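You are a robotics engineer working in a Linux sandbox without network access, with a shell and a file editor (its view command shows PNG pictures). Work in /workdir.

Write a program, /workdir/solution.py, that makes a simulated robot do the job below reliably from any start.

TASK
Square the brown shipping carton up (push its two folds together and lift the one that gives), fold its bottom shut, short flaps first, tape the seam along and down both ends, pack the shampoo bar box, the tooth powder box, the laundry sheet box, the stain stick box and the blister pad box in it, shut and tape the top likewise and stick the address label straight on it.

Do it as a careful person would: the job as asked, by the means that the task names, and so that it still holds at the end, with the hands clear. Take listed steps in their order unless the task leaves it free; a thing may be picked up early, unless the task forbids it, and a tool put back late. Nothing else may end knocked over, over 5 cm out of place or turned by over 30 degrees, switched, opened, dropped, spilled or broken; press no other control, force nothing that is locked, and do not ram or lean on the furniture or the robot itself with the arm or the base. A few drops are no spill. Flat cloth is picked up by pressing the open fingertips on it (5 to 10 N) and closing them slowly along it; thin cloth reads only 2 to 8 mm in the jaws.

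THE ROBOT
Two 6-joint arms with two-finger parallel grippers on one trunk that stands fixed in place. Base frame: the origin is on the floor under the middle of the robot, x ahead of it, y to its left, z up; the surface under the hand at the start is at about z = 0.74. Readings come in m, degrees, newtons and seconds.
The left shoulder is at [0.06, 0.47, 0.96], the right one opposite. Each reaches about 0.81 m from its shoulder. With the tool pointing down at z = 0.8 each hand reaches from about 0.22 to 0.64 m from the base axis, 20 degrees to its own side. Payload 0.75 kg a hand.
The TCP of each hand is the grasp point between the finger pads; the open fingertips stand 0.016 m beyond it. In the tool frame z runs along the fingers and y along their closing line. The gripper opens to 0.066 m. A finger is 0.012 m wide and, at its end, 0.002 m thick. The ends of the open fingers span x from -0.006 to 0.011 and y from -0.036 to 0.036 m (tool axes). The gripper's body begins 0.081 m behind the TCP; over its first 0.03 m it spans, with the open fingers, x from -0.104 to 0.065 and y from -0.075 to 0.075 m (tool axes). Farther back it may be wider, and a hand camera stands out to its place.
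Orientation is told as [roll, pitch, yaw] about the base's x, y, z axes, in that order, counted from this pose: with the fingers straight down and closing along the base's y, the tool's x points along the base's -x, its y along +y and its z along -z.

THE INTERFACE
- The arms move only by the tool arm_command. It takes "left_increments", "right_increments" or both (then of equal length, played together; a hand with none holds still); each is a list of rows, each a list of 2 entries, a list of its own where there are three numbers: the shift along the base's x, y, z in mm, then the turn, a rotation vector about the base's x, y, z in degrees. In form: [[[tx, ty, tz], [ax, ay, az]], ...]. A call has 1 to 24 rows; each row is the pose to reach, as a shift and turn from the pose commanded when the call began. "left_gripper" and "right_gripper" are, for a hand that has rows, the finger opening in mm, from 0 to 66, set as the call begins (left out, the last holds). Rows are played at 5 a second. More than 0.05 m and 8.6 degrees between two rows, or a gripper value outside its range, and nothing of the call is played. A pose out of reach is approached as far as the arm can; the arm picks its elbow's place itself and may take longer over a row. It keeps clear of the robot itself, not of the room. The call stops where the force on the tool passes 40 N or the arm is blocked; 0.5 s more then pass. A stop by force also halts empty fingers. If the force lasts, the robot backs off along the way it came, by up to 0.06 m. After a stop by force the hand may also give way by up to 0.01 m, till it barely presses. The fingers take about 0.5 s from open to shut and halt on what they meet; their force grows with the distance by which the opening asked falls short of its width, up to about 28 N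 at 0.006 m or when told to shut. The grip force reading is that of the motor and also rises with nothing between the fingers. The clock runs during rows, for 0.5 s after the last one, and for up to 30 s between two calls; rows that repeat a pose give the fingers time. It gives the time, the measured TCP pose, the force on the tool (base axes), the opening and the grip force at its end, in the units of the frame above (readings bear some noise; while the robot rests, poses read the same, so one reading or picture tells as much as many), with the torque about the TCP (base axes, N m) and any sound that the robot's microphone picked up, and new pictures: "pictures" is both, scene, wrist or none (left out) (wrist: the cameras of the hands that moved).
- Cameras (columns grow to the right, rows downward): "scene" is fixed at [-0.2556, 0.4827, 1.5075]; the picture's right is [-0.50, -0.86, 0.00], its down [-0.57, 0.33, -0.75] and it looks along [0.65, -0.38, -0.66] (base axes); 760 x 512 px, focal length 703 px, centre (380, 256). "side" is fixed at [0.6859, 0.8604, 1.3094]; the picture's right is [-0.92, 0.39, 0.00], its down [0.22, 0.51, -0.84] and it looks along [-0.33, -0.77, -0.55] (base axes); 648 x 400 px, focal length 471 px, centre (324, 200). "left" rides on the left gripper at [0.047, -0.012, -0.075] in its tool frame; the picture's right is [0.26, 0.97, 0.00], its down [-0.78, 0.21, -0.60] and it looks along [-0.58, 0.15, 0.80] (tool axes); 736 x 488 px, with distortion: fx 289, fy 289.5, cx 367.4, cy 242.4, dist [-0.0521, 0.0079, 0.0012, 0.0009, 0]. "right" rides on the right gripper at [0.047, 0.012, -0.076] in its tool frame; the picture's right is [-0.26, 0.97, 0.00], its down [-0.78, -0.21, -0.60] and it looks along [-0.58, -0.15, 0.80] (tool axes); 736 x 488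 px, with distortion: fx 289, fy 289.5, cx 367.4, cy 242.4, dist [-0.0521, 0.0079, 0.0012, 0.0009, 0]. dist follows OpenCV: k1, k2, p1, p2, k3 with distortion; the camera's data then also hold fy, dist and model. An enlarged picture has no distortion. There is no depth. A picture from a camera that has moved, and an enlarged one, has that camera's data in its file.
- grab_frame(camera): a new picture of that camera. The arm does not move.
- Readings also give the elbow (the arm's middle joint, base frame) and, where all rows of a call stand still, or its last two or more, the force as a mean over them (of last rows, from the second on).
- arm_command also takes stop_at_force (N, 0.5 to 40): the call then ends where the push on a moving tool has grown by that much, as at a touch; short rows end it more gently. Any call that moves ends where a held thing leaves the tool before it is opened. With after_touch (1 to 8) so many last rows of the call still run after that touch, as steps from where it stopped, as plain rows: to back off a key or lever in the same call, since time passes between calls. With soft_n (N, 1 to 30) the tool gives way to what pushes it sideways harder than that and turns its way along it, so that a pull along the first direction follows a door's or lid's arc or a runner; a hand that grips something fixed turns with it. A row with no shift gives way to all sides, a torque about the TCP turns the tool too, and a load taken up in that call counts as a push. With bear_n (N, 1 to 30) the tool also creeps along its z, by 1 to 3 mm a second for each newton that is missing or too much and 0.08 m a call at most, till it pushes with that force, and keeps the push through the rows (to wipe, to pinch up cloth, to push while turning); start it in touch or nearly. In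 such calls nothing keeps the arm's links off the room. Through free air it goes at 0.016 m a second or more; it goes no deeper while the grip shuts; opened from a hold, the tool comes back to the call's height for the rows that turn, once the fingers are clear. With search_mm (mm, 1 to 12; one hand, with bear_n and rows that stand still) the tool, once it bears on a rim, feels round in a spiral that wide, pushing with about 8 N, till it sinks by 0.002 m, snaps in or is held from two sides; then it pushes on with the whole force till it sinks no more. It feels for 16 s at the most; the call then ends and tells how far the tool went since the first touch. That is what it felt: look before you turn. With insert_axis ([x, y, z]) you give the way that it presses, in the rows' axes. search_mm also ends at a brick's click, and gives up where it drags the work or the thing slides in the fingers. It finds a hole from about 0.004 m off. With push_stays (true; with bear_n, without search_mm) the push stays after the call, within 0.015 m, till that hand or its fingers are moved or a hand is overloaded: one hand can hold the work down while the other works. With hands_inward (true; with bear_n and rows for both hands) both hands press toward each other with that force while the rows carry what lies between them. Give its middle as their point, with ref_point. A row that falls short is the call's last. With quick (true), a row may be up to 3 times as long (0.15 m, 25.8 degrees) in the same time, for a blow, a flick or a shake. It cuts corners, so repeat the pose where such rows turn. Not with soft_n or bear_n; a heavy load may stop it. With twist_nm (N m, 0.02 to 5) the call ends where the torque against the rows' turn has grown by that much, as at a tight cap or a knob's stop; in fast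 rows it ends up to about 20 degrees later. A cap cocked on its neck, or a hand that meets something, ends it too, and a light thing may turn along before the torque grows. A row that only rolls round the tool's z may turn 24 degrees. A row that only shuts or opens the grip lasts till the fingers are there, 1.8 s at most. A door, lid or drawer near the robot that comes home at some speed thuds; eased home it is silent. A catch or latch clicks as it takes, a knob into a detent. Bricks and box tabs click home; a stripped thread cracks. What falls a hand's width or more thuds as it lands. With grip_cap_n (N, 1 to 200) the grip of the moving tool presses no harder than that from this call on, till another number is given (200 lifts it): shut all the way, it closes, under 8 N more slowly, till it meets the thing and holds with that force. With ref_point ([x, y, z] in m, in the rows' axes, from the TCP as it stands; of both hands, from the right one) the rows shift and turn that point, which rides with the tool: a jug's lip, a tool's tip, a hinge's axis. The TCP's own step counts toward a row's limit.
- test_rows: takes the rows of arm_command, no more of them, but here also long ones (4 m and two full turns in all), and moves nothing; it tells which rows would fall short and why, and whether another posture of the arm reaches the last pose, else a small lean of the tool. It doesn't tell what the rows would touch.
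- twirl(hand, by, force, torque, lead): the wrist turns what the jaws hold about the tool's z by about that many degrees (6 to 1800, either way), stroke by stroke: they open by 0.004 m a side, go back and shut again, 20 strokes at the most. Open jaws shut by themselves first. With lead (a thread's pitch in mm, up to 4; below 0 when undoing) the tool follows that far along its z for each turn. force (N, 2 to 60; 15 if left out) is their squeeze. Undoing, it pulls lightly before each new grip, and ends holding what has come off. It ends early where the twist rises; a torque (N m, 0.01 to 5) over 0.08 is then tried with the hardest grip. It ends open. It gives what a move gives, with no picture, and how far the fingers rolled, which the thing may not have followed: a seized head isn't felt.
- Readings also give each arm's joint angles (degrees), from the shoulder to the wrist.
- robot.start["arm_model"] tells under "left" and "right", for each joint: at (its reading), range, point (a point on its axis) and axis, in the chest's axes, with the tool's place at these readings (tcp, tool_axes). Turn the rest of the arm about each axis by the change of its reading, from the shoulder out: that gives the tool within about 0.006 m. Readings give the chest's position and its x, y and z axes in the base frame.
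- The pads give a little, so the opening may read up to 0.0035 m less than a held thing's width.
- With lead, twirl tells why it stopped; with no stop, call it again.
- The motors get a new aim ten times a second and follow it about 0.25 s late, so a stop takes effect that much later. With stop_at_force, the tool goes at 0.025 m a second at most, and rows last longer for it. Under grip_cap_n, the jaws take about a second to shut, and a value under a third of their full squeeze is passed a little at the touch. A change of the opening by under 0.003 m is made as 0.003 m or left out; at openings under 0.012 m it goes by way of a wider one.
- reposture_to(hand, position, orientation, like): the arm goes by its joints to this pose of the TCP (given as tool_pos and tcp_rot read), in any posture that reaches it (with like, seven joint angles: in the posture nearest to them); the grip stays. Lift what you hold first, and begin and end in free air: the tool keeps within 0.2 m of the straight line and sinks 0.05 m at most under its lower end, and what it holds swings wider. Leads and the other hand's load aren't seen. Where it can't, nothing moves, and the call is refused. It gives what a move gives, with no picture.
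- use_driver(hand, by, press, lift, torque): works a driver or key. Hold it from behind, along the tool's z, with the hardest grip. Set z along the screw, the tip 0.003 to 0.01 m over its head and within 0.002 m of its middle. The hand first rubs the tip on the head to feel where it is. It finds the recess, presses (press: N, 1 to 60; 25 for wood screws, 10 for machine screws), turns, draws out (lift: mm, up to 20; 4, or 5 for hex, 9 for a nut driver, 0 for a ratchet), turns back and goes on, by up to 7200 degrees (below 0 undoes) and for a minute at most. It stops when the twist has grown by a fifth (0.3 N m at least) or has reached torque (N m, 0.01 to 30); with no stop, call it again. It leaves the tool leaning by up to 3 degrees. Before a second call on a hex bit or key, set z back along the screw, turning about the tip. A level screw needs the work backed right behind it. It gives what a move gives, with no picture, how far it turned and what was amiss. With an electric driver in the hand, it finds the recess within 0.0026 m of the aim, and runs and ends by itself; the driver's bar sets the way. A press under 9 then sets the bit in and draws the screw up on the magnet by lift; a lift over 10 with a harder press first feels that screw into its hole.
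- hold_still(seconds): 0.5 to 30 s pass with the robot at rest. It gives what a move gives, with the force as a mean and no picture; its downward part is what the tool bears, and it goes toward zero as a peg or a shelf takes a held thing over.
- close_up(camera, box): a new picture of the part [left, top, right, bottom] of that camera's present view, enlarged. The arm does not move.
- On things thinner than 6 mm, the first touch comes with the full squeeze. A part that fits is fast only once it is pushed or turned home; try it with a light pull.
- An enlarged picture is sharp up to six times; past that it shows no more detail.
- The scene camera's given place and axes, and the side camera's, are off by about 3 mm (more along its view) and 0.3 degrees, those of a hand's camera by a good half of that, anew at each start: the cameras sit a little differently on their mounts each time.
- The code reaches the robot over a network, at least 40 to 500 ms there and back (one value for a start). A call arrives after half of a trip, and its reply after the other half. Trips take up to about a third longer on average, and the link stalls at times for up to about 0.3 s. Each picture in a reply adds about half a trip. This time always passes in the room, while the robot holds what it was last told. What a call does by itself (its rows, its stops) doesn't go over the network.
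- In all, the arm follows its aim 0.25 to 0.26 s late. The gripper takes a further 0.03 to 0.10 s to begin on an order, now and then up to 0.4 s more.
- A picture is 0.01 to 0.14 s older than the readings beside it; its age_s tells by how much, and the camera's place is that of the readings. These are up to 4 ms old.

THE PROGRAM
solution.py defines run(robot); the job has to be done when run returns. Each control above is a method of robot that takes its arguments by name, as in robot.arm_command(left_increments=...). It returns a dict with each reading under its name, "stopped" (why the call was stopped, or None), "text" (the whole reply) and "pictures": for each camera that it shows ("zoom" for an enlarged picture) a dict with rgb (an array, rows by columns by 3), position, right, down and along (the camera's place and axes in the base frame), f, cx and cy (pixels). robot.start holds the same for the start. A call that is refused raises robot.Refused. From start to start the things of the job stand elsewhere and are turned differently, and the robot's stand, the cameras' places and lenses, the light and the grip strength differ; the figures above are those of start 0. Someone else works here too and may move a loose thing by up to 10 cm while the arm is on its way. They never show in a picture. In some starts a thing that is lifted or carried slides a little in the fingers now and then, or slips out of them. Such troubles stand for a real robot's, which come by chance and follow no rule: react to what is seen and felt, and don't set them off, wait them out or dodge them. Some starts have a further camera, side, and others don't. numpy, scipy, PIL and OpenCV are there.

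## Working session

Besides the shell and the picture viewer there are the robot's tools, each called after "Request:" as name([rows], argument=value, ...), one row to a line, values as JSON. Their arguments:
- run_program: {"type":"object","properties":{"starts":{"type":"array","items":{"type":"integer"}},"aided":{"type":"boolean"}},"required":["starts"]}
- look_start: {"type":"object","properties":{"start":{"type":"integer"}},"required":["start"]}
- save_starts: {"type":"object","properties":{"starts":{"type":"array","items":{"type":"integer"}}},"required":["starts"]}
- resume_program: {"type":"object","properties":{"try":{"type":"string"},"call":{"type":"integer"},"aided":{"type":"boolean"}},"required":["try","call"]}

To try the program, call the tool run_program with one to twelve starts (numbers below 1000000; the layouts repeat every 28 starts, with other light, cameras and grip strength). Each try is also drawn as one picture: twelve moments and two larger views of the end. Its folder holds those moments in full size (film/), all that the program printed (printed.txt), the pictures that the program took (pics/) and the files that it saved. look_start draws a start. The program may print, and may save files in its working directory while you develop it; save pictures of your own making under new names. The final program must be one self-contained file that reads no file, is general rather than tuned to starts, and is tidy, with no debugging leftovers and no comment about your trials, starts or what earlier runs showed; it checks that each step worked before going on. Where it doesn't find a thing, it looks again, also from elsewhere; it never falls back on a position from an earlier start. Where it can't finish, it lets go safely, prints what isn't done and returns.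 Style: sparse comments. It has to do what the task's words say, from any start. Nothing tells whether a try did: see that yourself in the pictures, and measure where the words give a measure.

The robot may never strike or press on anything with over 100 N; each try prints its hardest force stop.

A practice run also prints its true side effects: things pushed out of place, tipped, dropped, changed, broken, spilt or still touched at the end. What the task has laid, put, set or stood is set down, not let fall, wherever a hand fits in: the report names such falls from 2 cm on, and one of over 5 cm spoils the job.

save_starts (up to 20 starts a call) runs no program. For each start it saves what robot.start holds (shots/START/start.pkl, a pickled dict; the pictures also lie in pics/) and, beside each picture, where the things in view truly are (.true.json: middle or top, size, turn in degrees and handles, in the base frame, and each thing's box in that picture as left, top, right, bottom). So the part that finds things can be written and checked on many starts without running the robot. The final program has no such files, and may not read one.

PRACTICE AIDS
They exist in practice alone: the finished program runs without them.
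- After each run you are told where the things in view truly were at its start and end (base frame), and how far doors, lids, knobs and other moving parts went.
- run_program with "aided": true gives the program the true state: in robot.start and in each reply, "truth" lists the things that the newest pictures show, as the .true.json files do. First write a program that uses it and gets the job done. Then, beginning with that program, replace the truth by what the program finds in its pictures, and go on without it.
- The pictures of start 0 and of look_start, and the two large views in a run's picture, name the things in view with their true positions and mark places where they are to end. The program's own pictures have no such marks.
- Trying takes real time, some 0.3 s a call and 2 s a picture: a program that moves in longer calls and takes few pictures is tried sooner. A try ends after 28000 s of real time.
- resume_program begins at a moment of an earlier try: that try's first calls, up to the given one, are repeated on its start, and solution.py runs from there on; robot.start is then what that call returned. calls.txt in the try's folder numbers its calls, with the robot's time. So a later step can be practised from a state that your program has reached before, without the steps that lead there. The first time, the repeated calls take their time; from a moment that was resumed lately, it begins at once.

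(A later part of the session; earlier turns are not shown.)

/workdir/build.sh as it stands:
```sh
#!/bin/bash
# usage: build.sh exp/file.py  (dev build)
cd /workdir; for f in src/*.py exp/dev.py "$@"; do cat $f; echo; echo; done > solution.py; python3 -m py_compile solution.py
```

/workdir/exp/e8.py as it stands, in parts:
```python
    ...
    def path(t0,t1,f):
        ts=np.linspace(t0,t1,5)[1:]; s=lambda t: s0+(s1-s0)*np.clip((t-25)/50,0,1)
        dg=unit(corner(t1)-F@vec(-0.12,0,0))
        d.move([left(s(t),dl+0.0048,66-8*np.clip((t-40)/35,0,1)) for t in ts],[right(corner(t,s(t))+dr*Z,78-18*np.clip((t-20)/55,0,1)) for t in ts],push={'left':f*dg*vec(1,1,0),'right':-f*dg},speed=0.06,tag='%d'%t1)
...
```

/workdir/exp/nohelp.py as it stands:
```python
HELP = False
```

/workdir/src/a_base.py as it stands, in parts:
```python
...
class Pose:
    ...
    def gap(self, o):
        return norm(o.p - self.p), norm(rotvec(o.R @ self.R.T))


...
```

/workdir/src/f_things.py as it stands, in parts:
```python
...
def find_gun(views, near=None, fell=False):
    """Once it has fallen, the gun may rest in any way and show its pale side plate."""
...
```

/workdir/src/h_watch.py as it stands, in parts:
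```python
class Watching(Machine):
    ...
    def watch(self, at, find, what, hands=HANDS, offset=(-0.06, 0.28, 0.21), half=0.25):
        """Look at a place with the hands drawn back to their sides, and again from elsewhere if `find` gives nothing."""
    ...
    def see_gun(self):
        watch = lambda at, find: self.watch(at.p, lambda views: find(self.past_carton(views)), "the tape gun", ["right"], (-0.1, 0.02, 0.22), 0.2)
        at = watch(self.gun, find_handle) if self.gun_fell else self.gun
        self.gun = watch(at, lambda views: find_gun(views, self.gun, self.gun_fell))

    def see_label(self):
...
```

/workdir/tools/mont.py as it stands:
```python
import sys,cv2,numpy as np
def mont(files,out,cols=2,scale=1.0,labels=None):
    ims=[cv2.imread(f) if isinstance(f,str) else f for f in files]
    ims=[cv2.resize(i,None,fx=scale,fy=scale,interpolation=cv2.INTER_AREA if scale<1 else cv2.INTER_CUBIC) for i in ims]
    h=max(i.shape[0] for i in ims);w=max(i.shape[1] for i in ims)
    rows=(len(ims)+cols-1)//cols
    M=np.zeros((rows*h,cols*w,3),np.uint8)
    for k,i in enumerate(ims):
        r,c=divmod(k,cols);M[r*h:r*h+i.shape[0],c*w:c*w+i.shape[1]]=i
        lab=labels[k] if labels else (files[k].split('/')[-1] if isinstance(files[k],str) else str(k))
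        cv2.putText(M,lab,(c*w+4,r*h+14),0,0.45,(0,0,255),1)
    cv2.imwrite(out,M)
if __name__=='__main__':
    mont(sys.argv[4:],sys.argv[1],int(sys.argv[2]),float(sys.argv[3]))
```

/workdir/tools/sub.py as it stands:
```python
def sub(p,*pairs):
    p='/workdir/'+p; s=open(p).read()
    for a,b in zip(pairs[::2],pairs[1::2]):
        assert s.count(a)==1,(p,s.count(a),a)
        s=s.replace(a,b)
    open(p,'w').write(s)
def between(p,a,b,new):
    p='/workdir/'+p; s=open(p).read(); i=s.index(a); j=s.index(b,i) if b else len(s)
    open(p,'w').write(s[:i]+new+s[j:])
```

```bash
cd /workdir; cat src/n_pack.py src/o_job.py
```

```text
LABEL_SPOT = level(0, -0.04, TOP, 180)


def stowed(carton, box, grip, end, roll):
    """Where the hand sets a box down in the carton: in a corner, leaning by `roll`, or across the others."""
    pose = Pose((0, 0, 0), rot(X, roll) if end else rot(Z, 22))
    body = pose @ grip @ BODY
    low, high = body.min(0), body.max(0)
    along = np.clip(end * (0.105 - box.size[0] / 2 - 0.005 * (end > 0)), -0.108 - low[0], 0.108 - high[0])
    floor = -0.045 if end else -0.01
    return carton.pose @ pose.moved((along, -(low[1] + high[1]) / 2, floor - Block(pose, box.size).corners()[:, 2].min())) @ grip


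def by_label(turn, dip, back=0.0, up=0.0):
    """The hand at the label's near end, in the label's frame."""
    return tip_at(vec(-0.039 - back, 0, up), rot(Y, dip) @ turn)


def on_label(spot, along, up=0.0):
    return spot @ tip_at(vec(along, 0, up), hand(180, 47, 180), -0.0025)


def find_held_label(view, pinch):
    """How far the label's pinched end is off the place and axes given, and by how much the label is turned in its plane."""
    def fitted(turn):
        held = lambda x: pinch @ Pose(x[:3] / 1000, rot(Y, x[4]) @ rot(Z, turn + x[3]))
        fit = Fit([view], lambda x: [LABEL.at(held(x) @ Pose(0.042 * X))], vec(15, 15, 3, 12, 3),
                  weigh((range(DARK), -1), ([WHITE], 1), ([BARE, DARK], -0.5)), 25, 0.006)
        fit.off = pinch.R @ fit.x[:3] / 1000, turn + fit.x[3]
        return fit

    fit = best_of(map(fitted, (0, 17, -17, 34, -34)), 0.6, 25)
    return fit and fit.off


class Packing(Turning):
    def stow(self, box, grip, end, roll):
        arm = self.left

        def entry():
            inside, (way, side, _) = stowed(self.carton, box, grip, end, roll), self.carton.pose.R.T
            mouth = inside.moved((0.865 - inside.p[2]) * Z - 0.003 * np.sign(roll) * side)
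            overs = [mouth.moved(0.115 * Z).turned(side, -lean).moved(-0.0012 * lean * way * (end > 0)) for lean in range(0, 25, 4)]
            return inside, mouth, next((p for p in overs if arm.chain.solve(p)[1] > 12), overs[-1])

        self.move(arm.drawn_in(arm.goal.moved((0.97 - arm.goal.p[2]) * Z)))
        self.swing(entry()[2])
        self.settle(arm, within=0.002)
        self.glance()
        inside, mouth, over = entry()
        self.move([over, mouth], speed=0.1)
        self.move(inside.moved(0.04 * Z), speed=0.06)
        self.set_down(arm, inside, min(jaws_for(box), box.size[1] + 0.013))
        self.move([inside.moved(0.04 * Z), mouth, over], speed=0.12)

    def is_packed(self, name):
        """Whether the box shows inside the carton."""
        middle = self.carton.pose.p
        self.swing(self.facing(self.left, middle + (0, 0.02, 0.23), middle), grip={"left": 66}, rest=1)
        floor = self.carton.pose @ grid(np.arange(-0.115, 0.116, 0.003), np.arange(-0.08, 0.081, 0.003), [-0.01])
        return np.sum(self.picture("left").kinds_at(floor) == BOXES[name][0]) > 15

    def pack(self, name):
        self.zones = [Block((0, 0, 0), (0.33, 0.33, 0.1)).at(self.place)]
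        for _ in range(5):
            if name in self.find_boxes():
                break
            way = self.handy(name, self.boxes[name])
            if way:
                self.pick(self.left, name, *way)
                self.stow(*way, *STOWAGE[name][2:])
                break
            if not self.put_aside([name]):
                raise Trouble(f"the {name} box can't be taken")
        if not self.is_packed(name):
            raise Trouble(f"the {name} box is not in the carton")
        del self.boxes[name]

    def take_label(self, spot):
        """Pinch the label's free end and peel it off."""
        arm, best = self.right, None
        self.see_label()
        way, blocks = self.label.R[:, 0], [b.at(self.gun) for b in GUN_HULL] + [self.carton.hull()]
        for yaw, roll, dip in grid(range(-40, 41, 10), (90, -90), (20, 28, 36, 44)):
            turn = rot(Z, yaw) @ hand(0, 0, roll)
            grasp = self.label @ by_label(turn, dip, 0.003, 0.005)
            poses = [grasp, grasp.moved(-0.035 * way), grasp.moved(0.1 * Z - 0.035 * way), spot @ by_label(turn, 25, 0.07), spot @ by_label(turn, 20, 0, 0.1)]
            worth = min(arm.ease(poses), 15, *(1000 * arm.room(p, 0.03, blocks)[0] for p in poses[:2])) - 0.1 * abs(yaw) - 0.3 * dip
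            if not best or worth > best[0]:
                best = worth, turn, grasp
        _, self.label_turn, grasp = best
        arm.point = vec(0.0025, 0, 0.016)
        self.swing(right=grasp.moved(0.1 * Z - 0.035 * way), grip={"right": 30})
        self.move(right=grasp.moved(-0.035 * way))
        self.settle(arm, tries=2)
        self.move(right=grasp, speed=0.04)
        self.move(grip={"right": 0}, rest=4)
        arm.cargo = "label"
        self.move(right=[grasp.moved(0.015 * Z - 0.01 * way), grasp.moved(0.05 * Z - 0.03 * way)], speed=0.035)
        self.move(right=grasp.moved(0.12 * Z - 0.03 * way), speed=0.06)

    def line_up_label(self):
        """Hang the label over its spot, look at it and set it straight. Gives the spot, and where the hand has to aim."""
        target = self.carton.pose @ LABEL_SPOT
        over = lambda up: target @ by_label(self.label_turn, 20, -0.018, up)
        post = lambda x: self.facing(self.left, target.p + (x, 0.1, 0.17), target.p + 0.05 * Z)
        self.swing(post(-0.02), over(0.11), grip={"left": 66}, speed=0.12, rest=1)
        target = spot = self.glance().pose @ LABEL_SPOT
        pinch = spot @ Pose((-0.021, 0, 0.08), rot(Y, 33))
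        for k in range(4):
            self.move(right=over(0.08), speed=0.06, rest=1)
            self.settle(self.right)
            view = self.picture("left")
            seen = find_held_label(view, pinch)
            if seen:
                shift, turn = seen[0] * (1, 1, 0), seen[1]
                target, self.label_turn = target.moved(-shift), rot(Z, -turn) @ self.label_turn
                if norm(shift) < 0.005 and abs(turn) < 2.5:
                    break
            elif k and share_of([view], LABEL.at(pinch @ Pose(0.042 * X)), WHITE, BARE) < 0.15:
                self.right.empty()
                raise Trouble("the label is not in the hand")
            else:
                self.swing(post(0.025 * k), rest=1)
        return spot, target

    def is_labelled(self):
        return share_of(self.look(self.carton.pose.p), LABEL.at(self.carton.pose @ LABEL_SPOT), WHITE, BARE) > 0.5

    def lay_label(self):
        """Lay the label beside the tape, far end first, and hold that end down while the fingers leave the other."""
        if not self.right.cargo:
            if self.label_turn is not None and self.is_labelled():
                return
            self.take_label(self.carton.pose @ LABEL_SPOT)
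        spot, target = self.line_up_label()
        at = lambda back, up, dip: target @ by_label(self.label_turn, dip, back, up)
        self.touch_with((-0.0025, 0, 0.016), (0.0025, 0, 0.016))
        self.swing(on_label(spot, 0.1, 0.07), grip={"left": 50})
        self.move(right=[at(-0.018, 0.052, 20), at(-0.012, 0.04, 21), at(-0.005, 0.025, 23), at(0, 0.008, 25)], speed=0.03)
        self.move([on_label(spot, 0.045, 0.03), on_label(spot, 0.045)], speed=0.06)
        self.move(push={"left": -5 * Z})
        self.right.empty()
        self.move(right=at(0, 0.013, 25), grip={"right": 12}, rest=2)
        self.move(right=at(0.025, 0.013, 25), speed=0.02)
        self.move(right=[at(0.07, 0.03, 25), at(0.1, 0.12, 25)], speed=0.06)

    def press_label(self):
        spot = self.carton.pose @ LABEL_SPOT
        if not self.left.push.any():
            self.swing(on_label(spot, 0.045, 0.02), grip={"left": 50})
        for along, jaws in ((0.015, 50), (-0.015, 50), (-0.045, 50), (-0.045, 0), (-0.015, 0), (0.015, 0), (0.045, 0)):
            self.move(self.left.goal.moved(0.015 * Z), push={"left": 0})
            self.move(on_label(spot, along, 0.015), grip={"left": jaws})
            self.move(on_label(spot, along), push={"left": -6 * Z}, speed=0.04)
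        self.move(self.left.goal.moved(0.08 * Z), push={"left": 0})
        self.see_carton()
        if not self.is_labelled():
            raise Trouble("the label is not on the carton")
class Job(Packing):
    def __init__(self, robot):
        super().__init__(robot)
        self.squaring = cycle(SQUARING)
        self.gun_place, self.grip, self.label_turn = None, HANGING, None

    def steps(self):
        def closing(side):
            return [(f"fold the {side}'s short flaps", self.fold_short), (f"bend the {side}'s long flaps in", self.break_long),
                    (f"shut the {side}", self.shut_long), (f"tape the {side}'s first half", self.tape_half),
                    ("turn the carton", partial(self.shove, -180)), (f"tape the {side}'s second half", self.tape_half)]

        return [("learn the arms", self.learn_arms), ("find the things", self.survey), ("make room", self.make_room),
                ("square the carton up", self.square), ("stand it on end", self.stand), *closing("bottom"),
                ("lay the carton over", self.lay_over), ("set it upright", self.set_upright),
                *[(f"pack the {name} box", partial(self.pack, name)) for name in STOWAGE], *closing("top"),
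                ("lay the label on", self.lay_label), ("press it down", self.press_label)]

    def open_free_hands(self, jaws):
        free = [name for name, arm in self.arms.items() if not arm.cargo]
        if free:
            self.move(grip=dict.fromkeys(free, jaws), rest=2, may_stop=True, grip_cap_n=200)

    def back_off(self):
        """Take the hands away from whatever they touch."""
        self.move(push=each(0), rest=2, may_stop=True)
        for arm in self.arms.values():
            if arm.cargo not in (None, "label") and arm.width < 0.012:
                if arm.cargo == "gun":
                    self.gun_fell, self.gun = True, level(*(arm.pose @ self.grip.p)[:2], GUN_LEVEL, self.gun.yaw)
                arm.empty()
        self.open_free_hands(50)
        ways = []
        for arm in self.arms.values():
            back = arm.goal.moved((0.01 * Z - 0.03 * arm.goal.R[:, 2]) * (arm.goal.p[2] < 1.02))
            rise = max(np.clip(back.p[2] + 0.1, 0.98, 1.1) - back.p[2], 0)
            ways.append([back, arm.drawn_in(back.moved(rise * Z))])
        if self.move(*ways, speed=0.08, may_stop=True):
            self.left.make_sure()
            self.right.make_sure()

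    def unload(self):
        """Put back what the hands hold."""
        for arm in self.arms.values():
            if arm.cargo == "gun":
                self.put_gun()
            if arm.cargo in self.boxes:
                self.put_down(arm, self.boxes[arm.cargo])

    def recover(self, before):
        """Free the hands and see how things stand. The carton may still be as it was before the step."""
        self.back_off()
        self.unload()
        if self.carton:
            try:
                self.see_carton(skew=15 if self.flat else 5, flaps=15, others=[before] if before else [])
            except Trouble:
                self.carton = None if self.flat else self.carton
                raise
        if self.gun_fell:
            self.see_gun()
            if np.any(np.array(self.gun.gap(self.gun_place)) > (0.02, 10)):
                self.take_gun()
                self.put_gun()
            self.gun_fell = False

    def attempt(self, step):
        """Gives None once the step has worked, else what went wrong last."""
        before = self.carton
        for k in range(5):
            try:
                if k:
                    self.recover(before)
                step()
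                return None
            except (Trouble, self.robot.Refused) as trouble:
                why = str(trouble)
        return why

    def let_go(self):
        """Put back what the hands hold, or else lower it till it rests."""
        with suppress(Trouble, self.robot.Refused):
            self.back_off()
            self.unload()
        for arm in self.arms.values():
            if arm.cargo:
                self.move(**{arm.name: arm.goal.moved((TABLE + 0.03 - arm.goal.p[2]) * Z)}, speed=0.025, may_stop=True, stop_at_force=20)
                arm.empty()
        self.back_off()

    def work(self):
        steps = self.steps()
        for k, (_, step) in enumerate(steps):
            why = self.attempt(step)
            if why:
                with suppress(self.robot.Refused):
                    self.let_go()
                print(f"Gave up: {why}. Not done:", "; ".join(what for what, _ in steps[k:]))
                return


def run(robot):
    Job(robot).work()
```

```bash
cd /workdir; cat tools/ev.sh tools/st.sh; for s in 54817 249364; do echo "##### $s"; grep -n -E '^(====|!!!!)|  see|share' runs/072_start$s/log.txt | cut -c1-170 | head -70; done
```

```text
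#!/bin/bash
# ev.sh RUN [STARTS]: the steps, troubles and bad sightings
cd /workdir; r=$1; shift; for d in $(if [ $# = 0 ]; then ls -d runs/$(printf %03d $r)_start*; else for s in $@; do echo runs/$(printf %03d $r)_start$s; done; fi); do echo "--- $d"; 
awk '/^====/{step=$2" "$3" "$(NF-1)" "$NF; steps=steps" "$3; next} /^!!!!|BAD|NONE|Error|^  File|^end|^  cal|^NOTE/{print "   ("step")", $0} END{print "   steps:" steps}' $d/log.txt | sed -e 's/(the readings are.*//' -e 's/; the commanded.*//' -e 's/, / /g' | cut -c1-${W:-170}; done
#!/bin/bash
# st.sh RUN START STEP [width] [sed]: the log of a step
cd /workdir; awk -v k=$3 '/^====/{on=($3==k)} on' runs/$(printf %03d $1)_start$2/log.txt | sed -e 's/stopped in row \([0-9]* (.\).*measured one/STOP \1/' -e 's/ r=\[[^]]*\]//g' -e 's/ q=\[[^]]*\]//g' -e 's/  */ /g' -e "${5:-s/# f=[^ ]* c=[0-9]* C=[^/]*[^ ]*//}" | cut -c1-${4:-200}
##### 54817
1:==== [0] 0 learn the arms t=0 rt=0
2:  see find_flat [437, 97, 740]/-86 err [-4.5, 3.4, 0.0]/0.1  0.3s
7:  cal [-5.6, 3.7, 0.0] 0.4 share 0.51 [[0.8, -0.6, 0.5, -3.4, 0.8, 2.5], [0.3, -1.0, 0.8, 0.9, -1.5, 1.9]]
8:==== [16] 1 find the things t=17 rt=48
11:  see find_gun [519, -175, 769]/6 err [3.5, -1.1, 0.0]/-0.5  1.0s
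12:  see find_label [629, -365, 815]/16 err [3.4, 0.7, 0.0]/0.1  0.2s
13:  see shampoo bar [385, 424, 757]/-93 err [-0.2, -0.8, 0.0]/0.8  0.1s
14:  see tooth powder [404, 580, 758]/-131 err [-1.7, -0.8, 0.0]/0.2  0.1s
15:  see laundry sheet [568, 418, 755]/-89 err [-1.6, 0.3, 0.0]/-0.3  0.1s
16:  see stain stick [685, 474, 756]/-165 err [-1.9, 0.9, 0.0]/0.1  0.4s
17:  see blister pad [690, 268, 753]/68 err [-1.9, 2.3, 0.0]/0.2  0.1s
18:==== [25] 2 flip 0 t=27 rt=74
20:  see find_gun [519, -175, 769]/6 err [0.2, 0.2, 0.0]/-0.8  0.7s
24:  share take_gun 0.83
32:  see held [-26, 19, 85]/20/0 true [-26, 18, 83]/20/1 roller err [0, 2, -1] 0.1s
40:!!!! [49] flip 0: flipped on purpose
41:==== [49] 2 recover t=74 rt=189
47:  see find_gun [516, -165, 767]/5 err [3.1, -1.5, 2.0]/-0.3  0.9s
50:  see find_gun [515, -161, 768]/5 err [2.7, -0.8, 1.0]/-0.0  1.0s
54:  share take_gun 0.69
63:  see held [13, 20, 87]/-15/0 true [14, 17, 86]/-15/0 roller err [-1, 3, -1] 0.1s
71:==== [91] 2 flip 0 t=133 rt=368
72:==== [91] 3 flip 1 t=133 rt=368
74:  see find_gun [516, -179, 769]/7 err [0.3, -0.6, 0.0]/0.1  0.7s
78:  share take_gun 0.93
86:  see held [-28, 20, 85]/21/0 true [-26, 14, 83]/21/1 roller err [0, -4, -3] 0.1s
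90:!!!! [111] flip 1: the arms were stopped: stopped in row 15 (right hand): the held thing left the tool; the commanded pose is now the measured one
91:==== [111] 3 recover t=171 rt=505
97:  see held [-54, 20, 66]/39/-1 true [19, 16, 96]/6/-1 roller err [-141, -74, 15] 0.2s
105:==== [127] 3 flip 1 t=196 rt=575
107:  see find_gun [555, -113, 772]/47  NONE 0.9s
109:  see find_gun [555, -113, 772]/47  NONE 0.8s
111:  see find_gun [555, -113, 772]/47  NONE 0.9s
112:!!!! [139] flip 1: the tape gun is not to be seen where it should be
113:==== [139] 3 recover t=209 rt=609
117:==== [144] 3 flip 1 t=215 rt=618
119:  see find_gun [555, -113, 772]/47  NONE 0.7s
121:  see find_gun [555, -113, 772]/47  NONE 0.8s
123:  see find_gun [555, -113, 772]/47  NONE 0.8s
124:!!!! [156] flip 1: the tape gun is not to be seen where it should be
125:==== [156] 3 recover t=224 rt=645
129:==== [161] 3 flip 1 t=230 rt=654
131:  see find_gun [555, -113, 772]/47  NONE 0.9s
133:  see find_gun [555, -113, 772]/47  NONE 0.9s
135:  see find_gun [555, -113, 772]/47  NONE 0.7s
136:!!!! [173] flip 1: the tape gun is not to be seen where it should be
137:==== [173] 3 recover t=240 rt=679
141:==== [178] 3 flip 1 t=245 rt=689
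143:  see find_gun [555, -113, 772]/47  NONE 0.9s
145:  see find_gun [555, -113, 772]/47  NONE 0.8s
147:  see find_gun [555, -113, 772]/47  NONE 0.8s
148:!!!! [190] flip 1: the tape gun is not to be seen where it should be
##### 249364
1:==== [0] 0 learn the arms t=0 rt=0
2:  see find_flat [403, -30, 740]/-90 err [-0.7, -3.7, 0.0]/0.3  0.3s
7:  cal [4.9, 3.6, 0.0] 0.6 share 0.66 [[-0.2, -0.1, -0.4, -0.7, -0.0, 5.8], [-0.2, -0.4, -0.2, 2.2, -2.9, 2.8]]
8:==== [16] 1 find the things t=15 rt=43
11:  see find_gun [422, -337, 769]/10 err [5.3, -0.2, 0.0]/-0.1  0.8s
12:  see find_label [518, -476, 815]/0 err [4.1, 2.2, 0.0]/0.5  0.2s
13:  see shampoo bar [274, 317, 757]/33 err [-1.3, -2.4, 0.0]/0.6  0.1s
14:  see tooth powder [508, 243, 758]/34 err [-2.7, -0.2, 0.0]/0.7  0.1s
15:  see laundry sheet [582, 375, 755]/-22 err [-3.8, 0.5, 0.0]/1.3  0.1s
16:  see stain stick [445, 410, 756]/2 err [-2.4, -0.8, 0.0]/0.9  0.4s
17:  see blister pad [608, -56, 753]/166 err [0.3, 0.9, 0.0]/1.7  0.1s
18:==== [25] 2 flip 0 t=24 rt=67
20:  see find_gun [422, -337, 769]/10 err [3.2, -1.0, 0.0]/0.1  0.7s
24:  share take_gun 0.93
32:  see held [-29, 18, 82]/22/0 true [-28, 18, 83]/22/1 roller err [-1, 3, 1] 0.1s
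40:!!!! [49] flip 0: flipped on purpose
41:==== [49] 2 recover t=68 rt=181
47:  see find_gun [425, -333, 767]/10 err [4.4, 2.6, 2.0]/0.5  1.0s
50:  see find_gun [425, -333, 767]/10 err [4.6, 2.6, 2.0]/0.7  0.9s
54:  share take_gun 0.68
63:  see held [32, 20, 81]/-30/1 true [28, 16, 85]/-25/0 roller err [-19, 3, 4] 0.1s
70:==== [90] 2 flip 0 t=123 rt=346
71:==== [90] 3 flip 1 t=123 rt=346
73:  see find_gun [421, -340, 769]/8 err [3.2, -0.7, 0.0]/1.0  0.8s
77:  share take_gun 0.91
85:  see held [-9, 18, 88]/5/0 true [-4, 18, 88]/4/1 roller err [-6, 1, -3] 0.1s
90:!!!! [111] flip 1: the arms were stopped: stopped in row 14 (right hand): the force on the tool passed its limit at 47 N (the readings are from after the stop); the co
91:==== [111] 3 recover t=158 rt=469
97:  see held [-8, 18, 83]/4/0 true [-3, 16, 84]/4/0 roller err [5, 5, 2] 0.1s
105:==== [126] 3 flip 1 t=182 rt=554
107:  see find_gun [422, -340, 769]/10 err [3.6, -1.5, 0.0]/0.1  0.9s
111:  share take_gun 0.91
119:  see held [-12, 17, 87]/9/0 true [-7, 17, 88]/8/1 roller err [-9, 2, -1] 0.1s
123:!!!! [146] flip 1: the arms were stopped: stopped in row 13 (right hand): the force on the tool passed its limit at 48 N (the readings are from after the stop); the c
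124:==== [146] 3 recover t=217 rt=642
130:  see held [-2, 19, 84]/5/0 true [5, 15, 85]/4/0 roller err [8, 6, 4] 0.2s
138:==== [161] 3 flip 1 t=241 rt=703
140:  see find_gun [420, -340, 769]/10 err [2.9, -1.4, 0.0]/0.3  0.7s
144:  share take_gun 0.91
152:  see held [-10, 18, 88]/7/0 true [-5, 17, 89]/5/1 roller err [-10, 1, -3] 0.2s
156:!!!! [181] flip 1: the arms were stopped: stopped in row 13 (right hand): the force on the tool passed its limit at 46 N (the readings are from after the stop); the c
157:==== [181] 3 recover t=276 rt=785
163:  see held [5, 18, 84]/0/0 true [13, 16, 84]/-0/1 roller err [9, 3, 3] 0.1s
171:==== [196] 3 flip 1 t=300 rt=846
173:  see find_gun [421, -341, 769]/10 err [3.0, -0.8, 0.0]/0.4  0.8s
177:  share take_gun 0.91
185:  see held [-12, 17, 87]/9/0 true [-7, 18, 87]/7/0 roller err [-8, 2, -3] 0.1s
190:!!!! [217] flip 1: the arms were stopped: stopped in row 13 (right hand): the force on the tool passed its limit at 46 N (the readings are from after the stop); the c
191:==== [217] 3 recover t=336 rt=955
197:  see held [-2, 18, 85]/5/0 true [6, 16, 86]/4/0 roller err [10, 4, 4] 0.1s
204:==== [231] 3 flip 1 t=359 rt=1031
206:  see find_gun [419, -339, 769]/10 err [3.1, -0.6, 0.0]/-0.0  0.7s
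210:  share take_gun 0.91
218:  see held [-9, 18, 89]/7/0 true [-4, 18, 90]/5/1 roller err [-10, 2, -3] 0.2s
222:!!!! [251] flip 1: the arms were stopped: stopped in row 13 (right hand): the force on the tool passed its limit at 41 N (the readings are from after the stop); the c
228:  see held [4, 19, 82]/2/0 true [12, 16, 83]/1/1 roller err [9, 3, 4] 0.1s
```

```bash
cd /workdir; sed -n 86,112p runs/072_start54817/log.txt | sed -e 's/ q=\[[^]]*\]//g' | cut -c1-260; ls runs/072_start54817/pics | sed -n 1,200p | tr '\n' ' ' | cut -c1-3000
```

```text
  see held [-28, 20, 85]/21/0 true [-26, 14, 83]/21/1 roller err [0, -4, -3] 0.1s
[109] put_gun:5  | r [414 -229 986] d=[0.2 0.4 -0.4] r=[12.0 11.1 -19.8] F=[-1 0 0] w=21.7 # f=0/-0/0/0 c=2 C=[431 182 742]/-86/0
[110] put_gun:8  | r [413 -229 969] d=[-1.3 0.3 -2.2] r=[12.8 11.8 -20.8] F=[1 1 1] w=21.7 # f=0/-0/0/0 c=2 C=[431 182 742]/-86/0
[111] put_gun:9 stopped in row 15 (right hand): the held thing left the tool; the commanded pose is now the measured one | r [381 -257 846] d=[-0.0 -0.0 -0.0] r=[0.0 0.0 0.0] F=[-1 -1 -1] w=17.7 # f=0/-0/0/0 c=2 C=[432 193 742]/-87/0
!!!! [111] flip 1: the arms were stopped: stopped in row 15 (right hand): the held thing left the tool; the commanded pose is now the measured one
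==== [111] 3 recover t=171 rt=505
[114] back_off:2  | l [484 280 1097] d=[1.4 0.1 -1.1] r=[0.1 -0.1 0.1] F=[-6 4 -2] w=50.0 | r [381 -257 845] d=[-0.5 0.1 -0.9] r=[0.3 0.3 -0.1] F=[-4 -2 1] w=17.7 # f=0/-0/0/0 c=2 C=[432 193 742]/-87/0
[115] open_free_hands:3  | l [484 280 1097] d=[1.5 0.1 -1.1] r=[0.1 -0.1 0.1] F=[-5 2 -2] w=50.0 # f=0/-0/0/0 c=2 C=[432 193 742]/-87/0
[116] back_off:14  | l [484 281 1098] d=[1.3 1.2 -2.3] r=[0.2 0.1 0.1] F=[-1 0 2] w=50.0 | r [368 -269 976] d=[-2.8 -3.7 -6.8] r=[-0.5 1.5 -0.3] F=[1 0 -9] w=12.4 # f=0/-0/0/0 c=2 C=[432 193 742]/-87/0
[118] put_gun:2  | r [517 -193 1030] d=[-0.7 1.4 0.5] r=[48.7 5.1 -149.7] F=[-11 -8 -8] w=12.3 # f=0/-0/0/0 c=2 C=[432 193 742]/-87/0
[119] see_grip:3  | r [518 -193 1030] d=[-0.4 1.4 0.6] r=[48.9 5.1 -149.7] F=[-10 -6 -7] w=12.3 # f=0/-0/0/0 c=2 C=[432 193 742]/-87/0
  see held [-54, 20, 66]/39/-1 true [19, 16, 96]/6/-1 roller err [-141, -74, 15] 0.2s
[121] put_gun:5  | r [494 -196 916] d=[2.9 2.9 7.5] r=[48.6 5.2 -144.1] F=[1 1 4] w=10.0 # f=0/-0/0/0 c=2 C=[432 193 742]/-87/0
[122] put_gun:6  | r [492 -197 913] d=[1.4 1.6 4.7] r=[47.9 4.9 -144.2] F=[0 0 2] w=9.9 # f=0/-0/0/0 c=2 C=[432 193 742]/-87/0
[123] put_gun:8  | r [492 -197 897] d=[1.4 1.7 4.4] r=[47.6 4.8 -143.6] F=[2 0 4] w=9.7 # f=0/-0/0/0 c=2 C=[432 193 742]/-87/0
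[124] put_gun:9  | r [447 -203 792] d=[1.9 0.5 4.1] r=[49.0 5.1 -123.1] F=[1 1 2] w=9.3 # f=0/-0/0/0 c=2 C=[432 193 742]/-87/0
[125] put_gun:11  | r [445 -203 777] d=[2.3 0.3 2.9] r=[48.7 4.9 -118.9] F=[2 1 2] w=9.3 # f=0/-0/0/0 c=2 C=[432 193 742]/-87/0
[126] put_gun:12  | r [442 -202 775] d=[-0.1 1.5 1.4] r=[47.7 4.9 -117.3] F=[0 0 2] w=60.0 # f=0/-0/0/0 c=2 C=[431 193 746]/-87/2
[127] put_gun:14  | r [442 -201 857] d=[-0.5 2.6 3.7] r=[51.7 5.5 -127.1] F=[1 -1 -5] w=60.0 # f=0/-0/0/0 c=2 C=[431 193 746]/-87/2
==== [127] 3 flip 1 t=196 rt=575
[128] see_gun:3  | r [421 -193 993] d=[1.3 1.9 3.6] r=[0.0 -1.0 0.3] F=[6 6 0] w=65.9 # f=0/-0/0/0 c=2 C=[431 193 746]/-87/2
  see find_gun [555, -113, 772]/47  NONE 0.9s
[132] see_gun:3  | r [490 -224 1042] d=[0.1 1.2 3.0] r=[-0.5 -0.9 0.8] F=[-8 -5 -3] w=65.9 # f=0/0/0/0 c=2 C=[431 193 746]/-87/2
  see find_gun [555, -113, 772]/47  NONE 0.8s
[136] see_gun:3  | r [370 -135 1092] d=[0.4 -0.3 3.3] r=[-0.5 -0.7 0.7] F=[4 8 3] w=65.9 # f=0/0/0/0 c=2 C=[431 193 746]/-87/2
  see find_gun [555, -113, 772]/47  NONE 0.9s
!!!! [139] flip 1: the tape gun is not to be seen where it should be
000_left.json 000_left.png 000_right.json 000_right.png 000_scene.json 000_scene.png 000_side.json 000_side.png 001_scene.json 001_scene.png 002_side.json 002_side.png 003_scene.json 003_scene.png 004_side.json 004_side.png 006_left.json 006_left.png 007_right.json 007_right.png 010_left.json 010_left.png 011_right.json 011_right.png 013_left.json 013_left.png 014_right.json 014_right.png 017_left.json 017_left.png 018_right.json 018_right.png 019_scene.json 019_scene.png 020_side.json 020_side.png 024_left.json 024_left.png 025_right.json 025_right.png 027_left.json 027_left.png 028_right.json 028_right.png 031_zoom.json 031_zoom.png 032_zoom.json 032_zoom.png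 033_right.json 033_right.png 038_right.json 038_right.png 050_right.json 050_right.png 060_scene.json 060_scene.png 061_side.json 061_side.png 067_zoom.json 067_zoom.png 068_zoom.json 068_zoom.png 069_right.json 069_right.png 071_zoom.json 071_zoom.png 072_zoom.json 072_zoom.png 073_right.json 073_right.png 076_zoom.json 076_zoom.png 077_zoom.json 077_zoom.png 078_right.json 078_right.png 081_zoom.json 081_zoom.png 082_zoom.json 082_zoom.png 083_right.json 083_right.png 088_right.json 088_right.png 101_right.json 101_right.png 112_zoom.json 112_zoom.png 113_zoom.json 113_zoom.png 114_right.json 114_right.png 118_right.json 118_right.png 130_right.json 130_right.png 135_scene.json 135_scene.png 136_side.json 136_side.png 144_right.json 144_right.png 154_zoom.json 154_zoom.png 155_zoom.json 155_zoom.png 156_right.json 156_right.png 159_zoom.json 159_zoom.png 160_zoom.json 160_zoom.png 161_right.json 161_right.png 163_zoom.json 163_zoom.png 164_zoom.json 164_zoom.png 165_right.json 165_right.png 166_scene.json 166_scene.png 167_side.json 167_side.png 172_zoom.json 172_zoom.png 173_zoom.json 173_zoom.png 174_right.json 174_right.png 176_zoom.json 176_zoom.png 177_zoom.json 177_zoom.png 178_right.json 178_right.png 181_zoom.json 181_zoom.png 182_zoom.json 182_zoom.png 183_right.json 183_right.png 184_scene.json 184_scene.png 185_side.json 185_side.png 190_zoom.json 190_zoom.png 191_zoom.json 191_zoom.png 192_right.json 192_right.png 194_zoom.json 194_zoom.png 195_zoom.json 195_zoom.png 196_right.json 196_right.png 199_zoom.json 199_zoom.png 200_zoom.json 200_zoom.png 201_right.json 201_right.png 202_scene.json 202_scene.png 203_side.json 203_side.png 208_zoom.json 208_zoom.png 209_zoom.json 209_zoom.png 210_right.json 210_right.png 212_zoom.json 212_zoom.png 213_zoom.json 213_zoom.png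 214_right.json 214_right.png 217_zoom.json 217_zoom.png 218_zoom.json 218_zoom.png 219_right.json 219_right.png 
```

```bash
cd /workdir; sed -n 83,91p runs/072_start249364/log.txt | sed -e 's/# .*//' -e 's/stopped in row \([0-9]* (.\).*measured one/STOP \1/' | cut -c1-200; python tools/mont.py view/m.png 3 0.7 runs/072_start54817/pics/15[456]*.png
```

```text
[105] put_gun:2  | r [446 -279 1046] d=[-1.1 0.5 -3.1] r=[21.4 22.5 -37.0] F=[0 0 0] w=21.7 q=[19 -7 109 22 47 -174] 
[106] see_grip:3  | r [447 -279 1045] d=[-1.0 0.5 -3.4] r=[21.5 22.6 -37.2] F=[0 0 -1] w=21.7 q=[19 -7 110 22 47 -173] 
  see held [-9, 18, 88]/5/0 true [-4, 18, 88]/4/1 roller err [-6, 1, -3] 0.1s
[108] put_gun:5  | r [469 -261 982] d=[0.0 -0.5 -4.4] r=[23.9 24.9 -41.4] F=[0 0 0] w=21.7 q=[21 2 112 27 36 -174] 
[109] put_gun:6  | r [469 -261 984] d=[0.1 -0.6 -2.5] r=[24.4 24.7 -41.6] F=[9 3 -6] w=21.7 q=[21 1 112 28 35 -174] 
[110] put_gun:8  | r [468 -259 969] d=[-0.9 0.9 -1.8] r=[25.5 26.5 -43.7] F=[1 0 0] w=21.7 q=[21 3 114 30 33 -174] 
[111] put_gun:9 STOP 14 (r | r [401 -357 892] d=[-0.0 -0.0 -0.0] r=[0.0 0.0 0.0] F=[0 2 4] w=38.3 q=[10 -4 137 42 25 -171] 
!!!! [111] flip 1: the arms were stopped: STOP 14 (r
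==== [111] 3 recover t=158 rt=469
```

View /workdir/view/m.png

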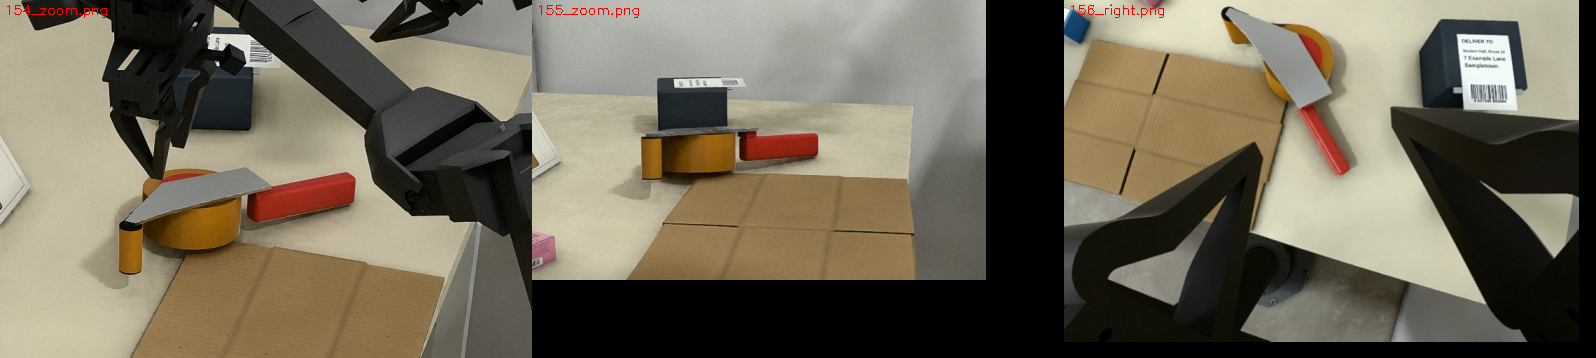

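```bash
cd /workdir; cat > /tmp/p.py <<'EOF'
import sys; sys.path.insert(0,'tools')
from sub import *
sub('src/h_watch.py', '''        at = watch(self.gun, find_handle) if self.gun_fell else self.gun
        self.gun = watch(at, lambda views: find_gun(views, self.gun, self.gun_fell))
''', '''        fell, self.gun_fell = self.gun_fell, True  # If it doesn't show, it is next looked for as fallen.
        at = watch(self.gun, find_handle) if fell else self.gun
        self.gun, self.gun_fell = watch(at, lambda views: find_gun(views, self.gun, fell)), fell
''')
sub('src/o_job.py', '''            if np.any(np.array(self.gun.gap(self.gun_place)) > (0.02, 10)):''', '''            if self.gun_place and np.any(np.array(self.gun.gap(self.gun_place)) > (0.02, 10)):''')
EOF
python /tmp/p.py; ./build.sh exp/nohelp.py; cat tools/mockall.sh; timeout 560 tools/mockall.sh 260 2>&1 | tail -40 | cut -c1-200
python - <<'EOF'
import random
random.seed(7301)
L=[0,1,2,3,4,5,6,8,9,10,11,12,14,18,22,23]
random.shuffle(L)
print([(random.randrange(2000,35000)*28+l, l) for l in L])
EOF
```

```text
#!/bin/bash
cd /workdir; export OMP_NUM_THREADS=1 OPENBLAS_NUM_THREADS=1
(python tools/mock.py $(seq 0 2 27) > /tmp/a.txt 2>&1 &  python tools/mock.py $(seq 1 2 27) > /tmp/b.txt 2>&1; wait); cat /tmp/a.txt /tmp/b.txt | sed -e 's/| calls.*//' -e 's/roll_over:[0-9]*r gun 4;\?//g' | grep -v '^ *$' | cut -c1-${1:-500}
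== 0 place [38, 2] berth [37, 0] l:sh l:to drag[-7, 0]/8 
== 2 place [38, 2] berth [37, 6] l:la l:st drag[2, 5]/0 
== 4 place [38, 2] berth [37, 0] l:sh l:bl drag[-8, 3]/0 
== 6 place [38, 2] berth [37, 0] l:sh l:la drag[-9, 7]/24 
== 8 place [38, 2] berth [37, 4] pull:st 50 l:st drag[-4, -3]/22 
== 10 place [38, 4] berth [37, 14] drag[-8, 1]/0 
    fold_short:5l limit 2
== 12 place [38, 2] berth [41, 0] l:sh l:bl pull:la 50 pull:st 80 l:st drag[-5, -1]/1 
== 14 place [38, 2] berth [37, 2] l:sh pull:la 95 l:la drag[0, 5]/3 
== 16 place [38, 2] berth [37, 8] l:sh drag[-4, -5]/-11 
== 18 place [38, 2] berth [37, 0] drag[-5, 7]/-25 
== 20 place [38, 2] berth [37, 4] l:sh pull:st 65 drag[-9, -4]/-10 
== 22 place [38, 2] berth [37, 0] l:la l:st drag[-4, 4]/-3 
== 24 place [38, 2] berth [37, 0] l:to pull:bl 50 r:bl l:bl drag[-3, 3]/0 
    stow:10l limit 1
== 26 place [38, 2] berth [37, 10] l:la drag[-4, 4]/5 
    drag:16r gun -2; drag:19r gun -2;   
== 1 place [38, 2] berth [37, 0] l:sh l:bl drag[4, 9]/-5 
== 3 place [38, 2] berth [37, 0] l:sh l:st pull:bl 110 l:bl drag[-8, 3]/0 
== 5 place [38, 2] berth [37, 0] l:to l:bl pull:st 95 l:st drag[1, 5]/2 
== 7 place [38, 2] berth [37, 2] l:to drag[-4, -3]/-99 drag[-2, -2]/-49 
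== 9 place [38, 2] berth [40, 2] l:bl drag[-4, 2]/3 
    shove:19r limit 2
== 11 place [38, 2] berth [41, 5] l:bl drag[-10, -2]/0 
== 13 place [38, 2] berth [37, 0] l:sh l:to l:st r:bl l:bl drag[-7, 21]/-30 
== 15 place [38, 3] berth [37, 10] l:bl pull:st 65 l:st drag[-7, -4]/0 
== 17 place [38, 2] berth [37, 0] r:bl l:bl drag[8, 2]/0 
== 19 place [43, 3] berth [46, 6] l:bl pull:la 65 pull:st 98 l:st drag[-4, -6]/-2 
    shut_long:5l limit 1; shut_long:6l limit 1; shove:19r limit 1
== 21 place [38, 3] berth [41, 12] pull:bl 95 
    stow:10l limit 1
== 23 place [38, 2] berth [37, 0] l:sh drag[-12, -6]/0 
== 25 place [38, 2] berth [37, 5] pull:st 80 l:st drag[-8, -2]/0 
== 27 place [38, 3] berth [37, 13] l:la drag[-2, 5]/22 
[(82264, 0), (827694, 14), (58000, 12), (161817, 5), (863277, 9), (175953, 1), (179066, 6), (261851, 23), (937190, 2), (625570, 22), (668756, 4), (534650, 18), (227676, 8), (154647, 3), (364486, 10), (163615, 11)]
```

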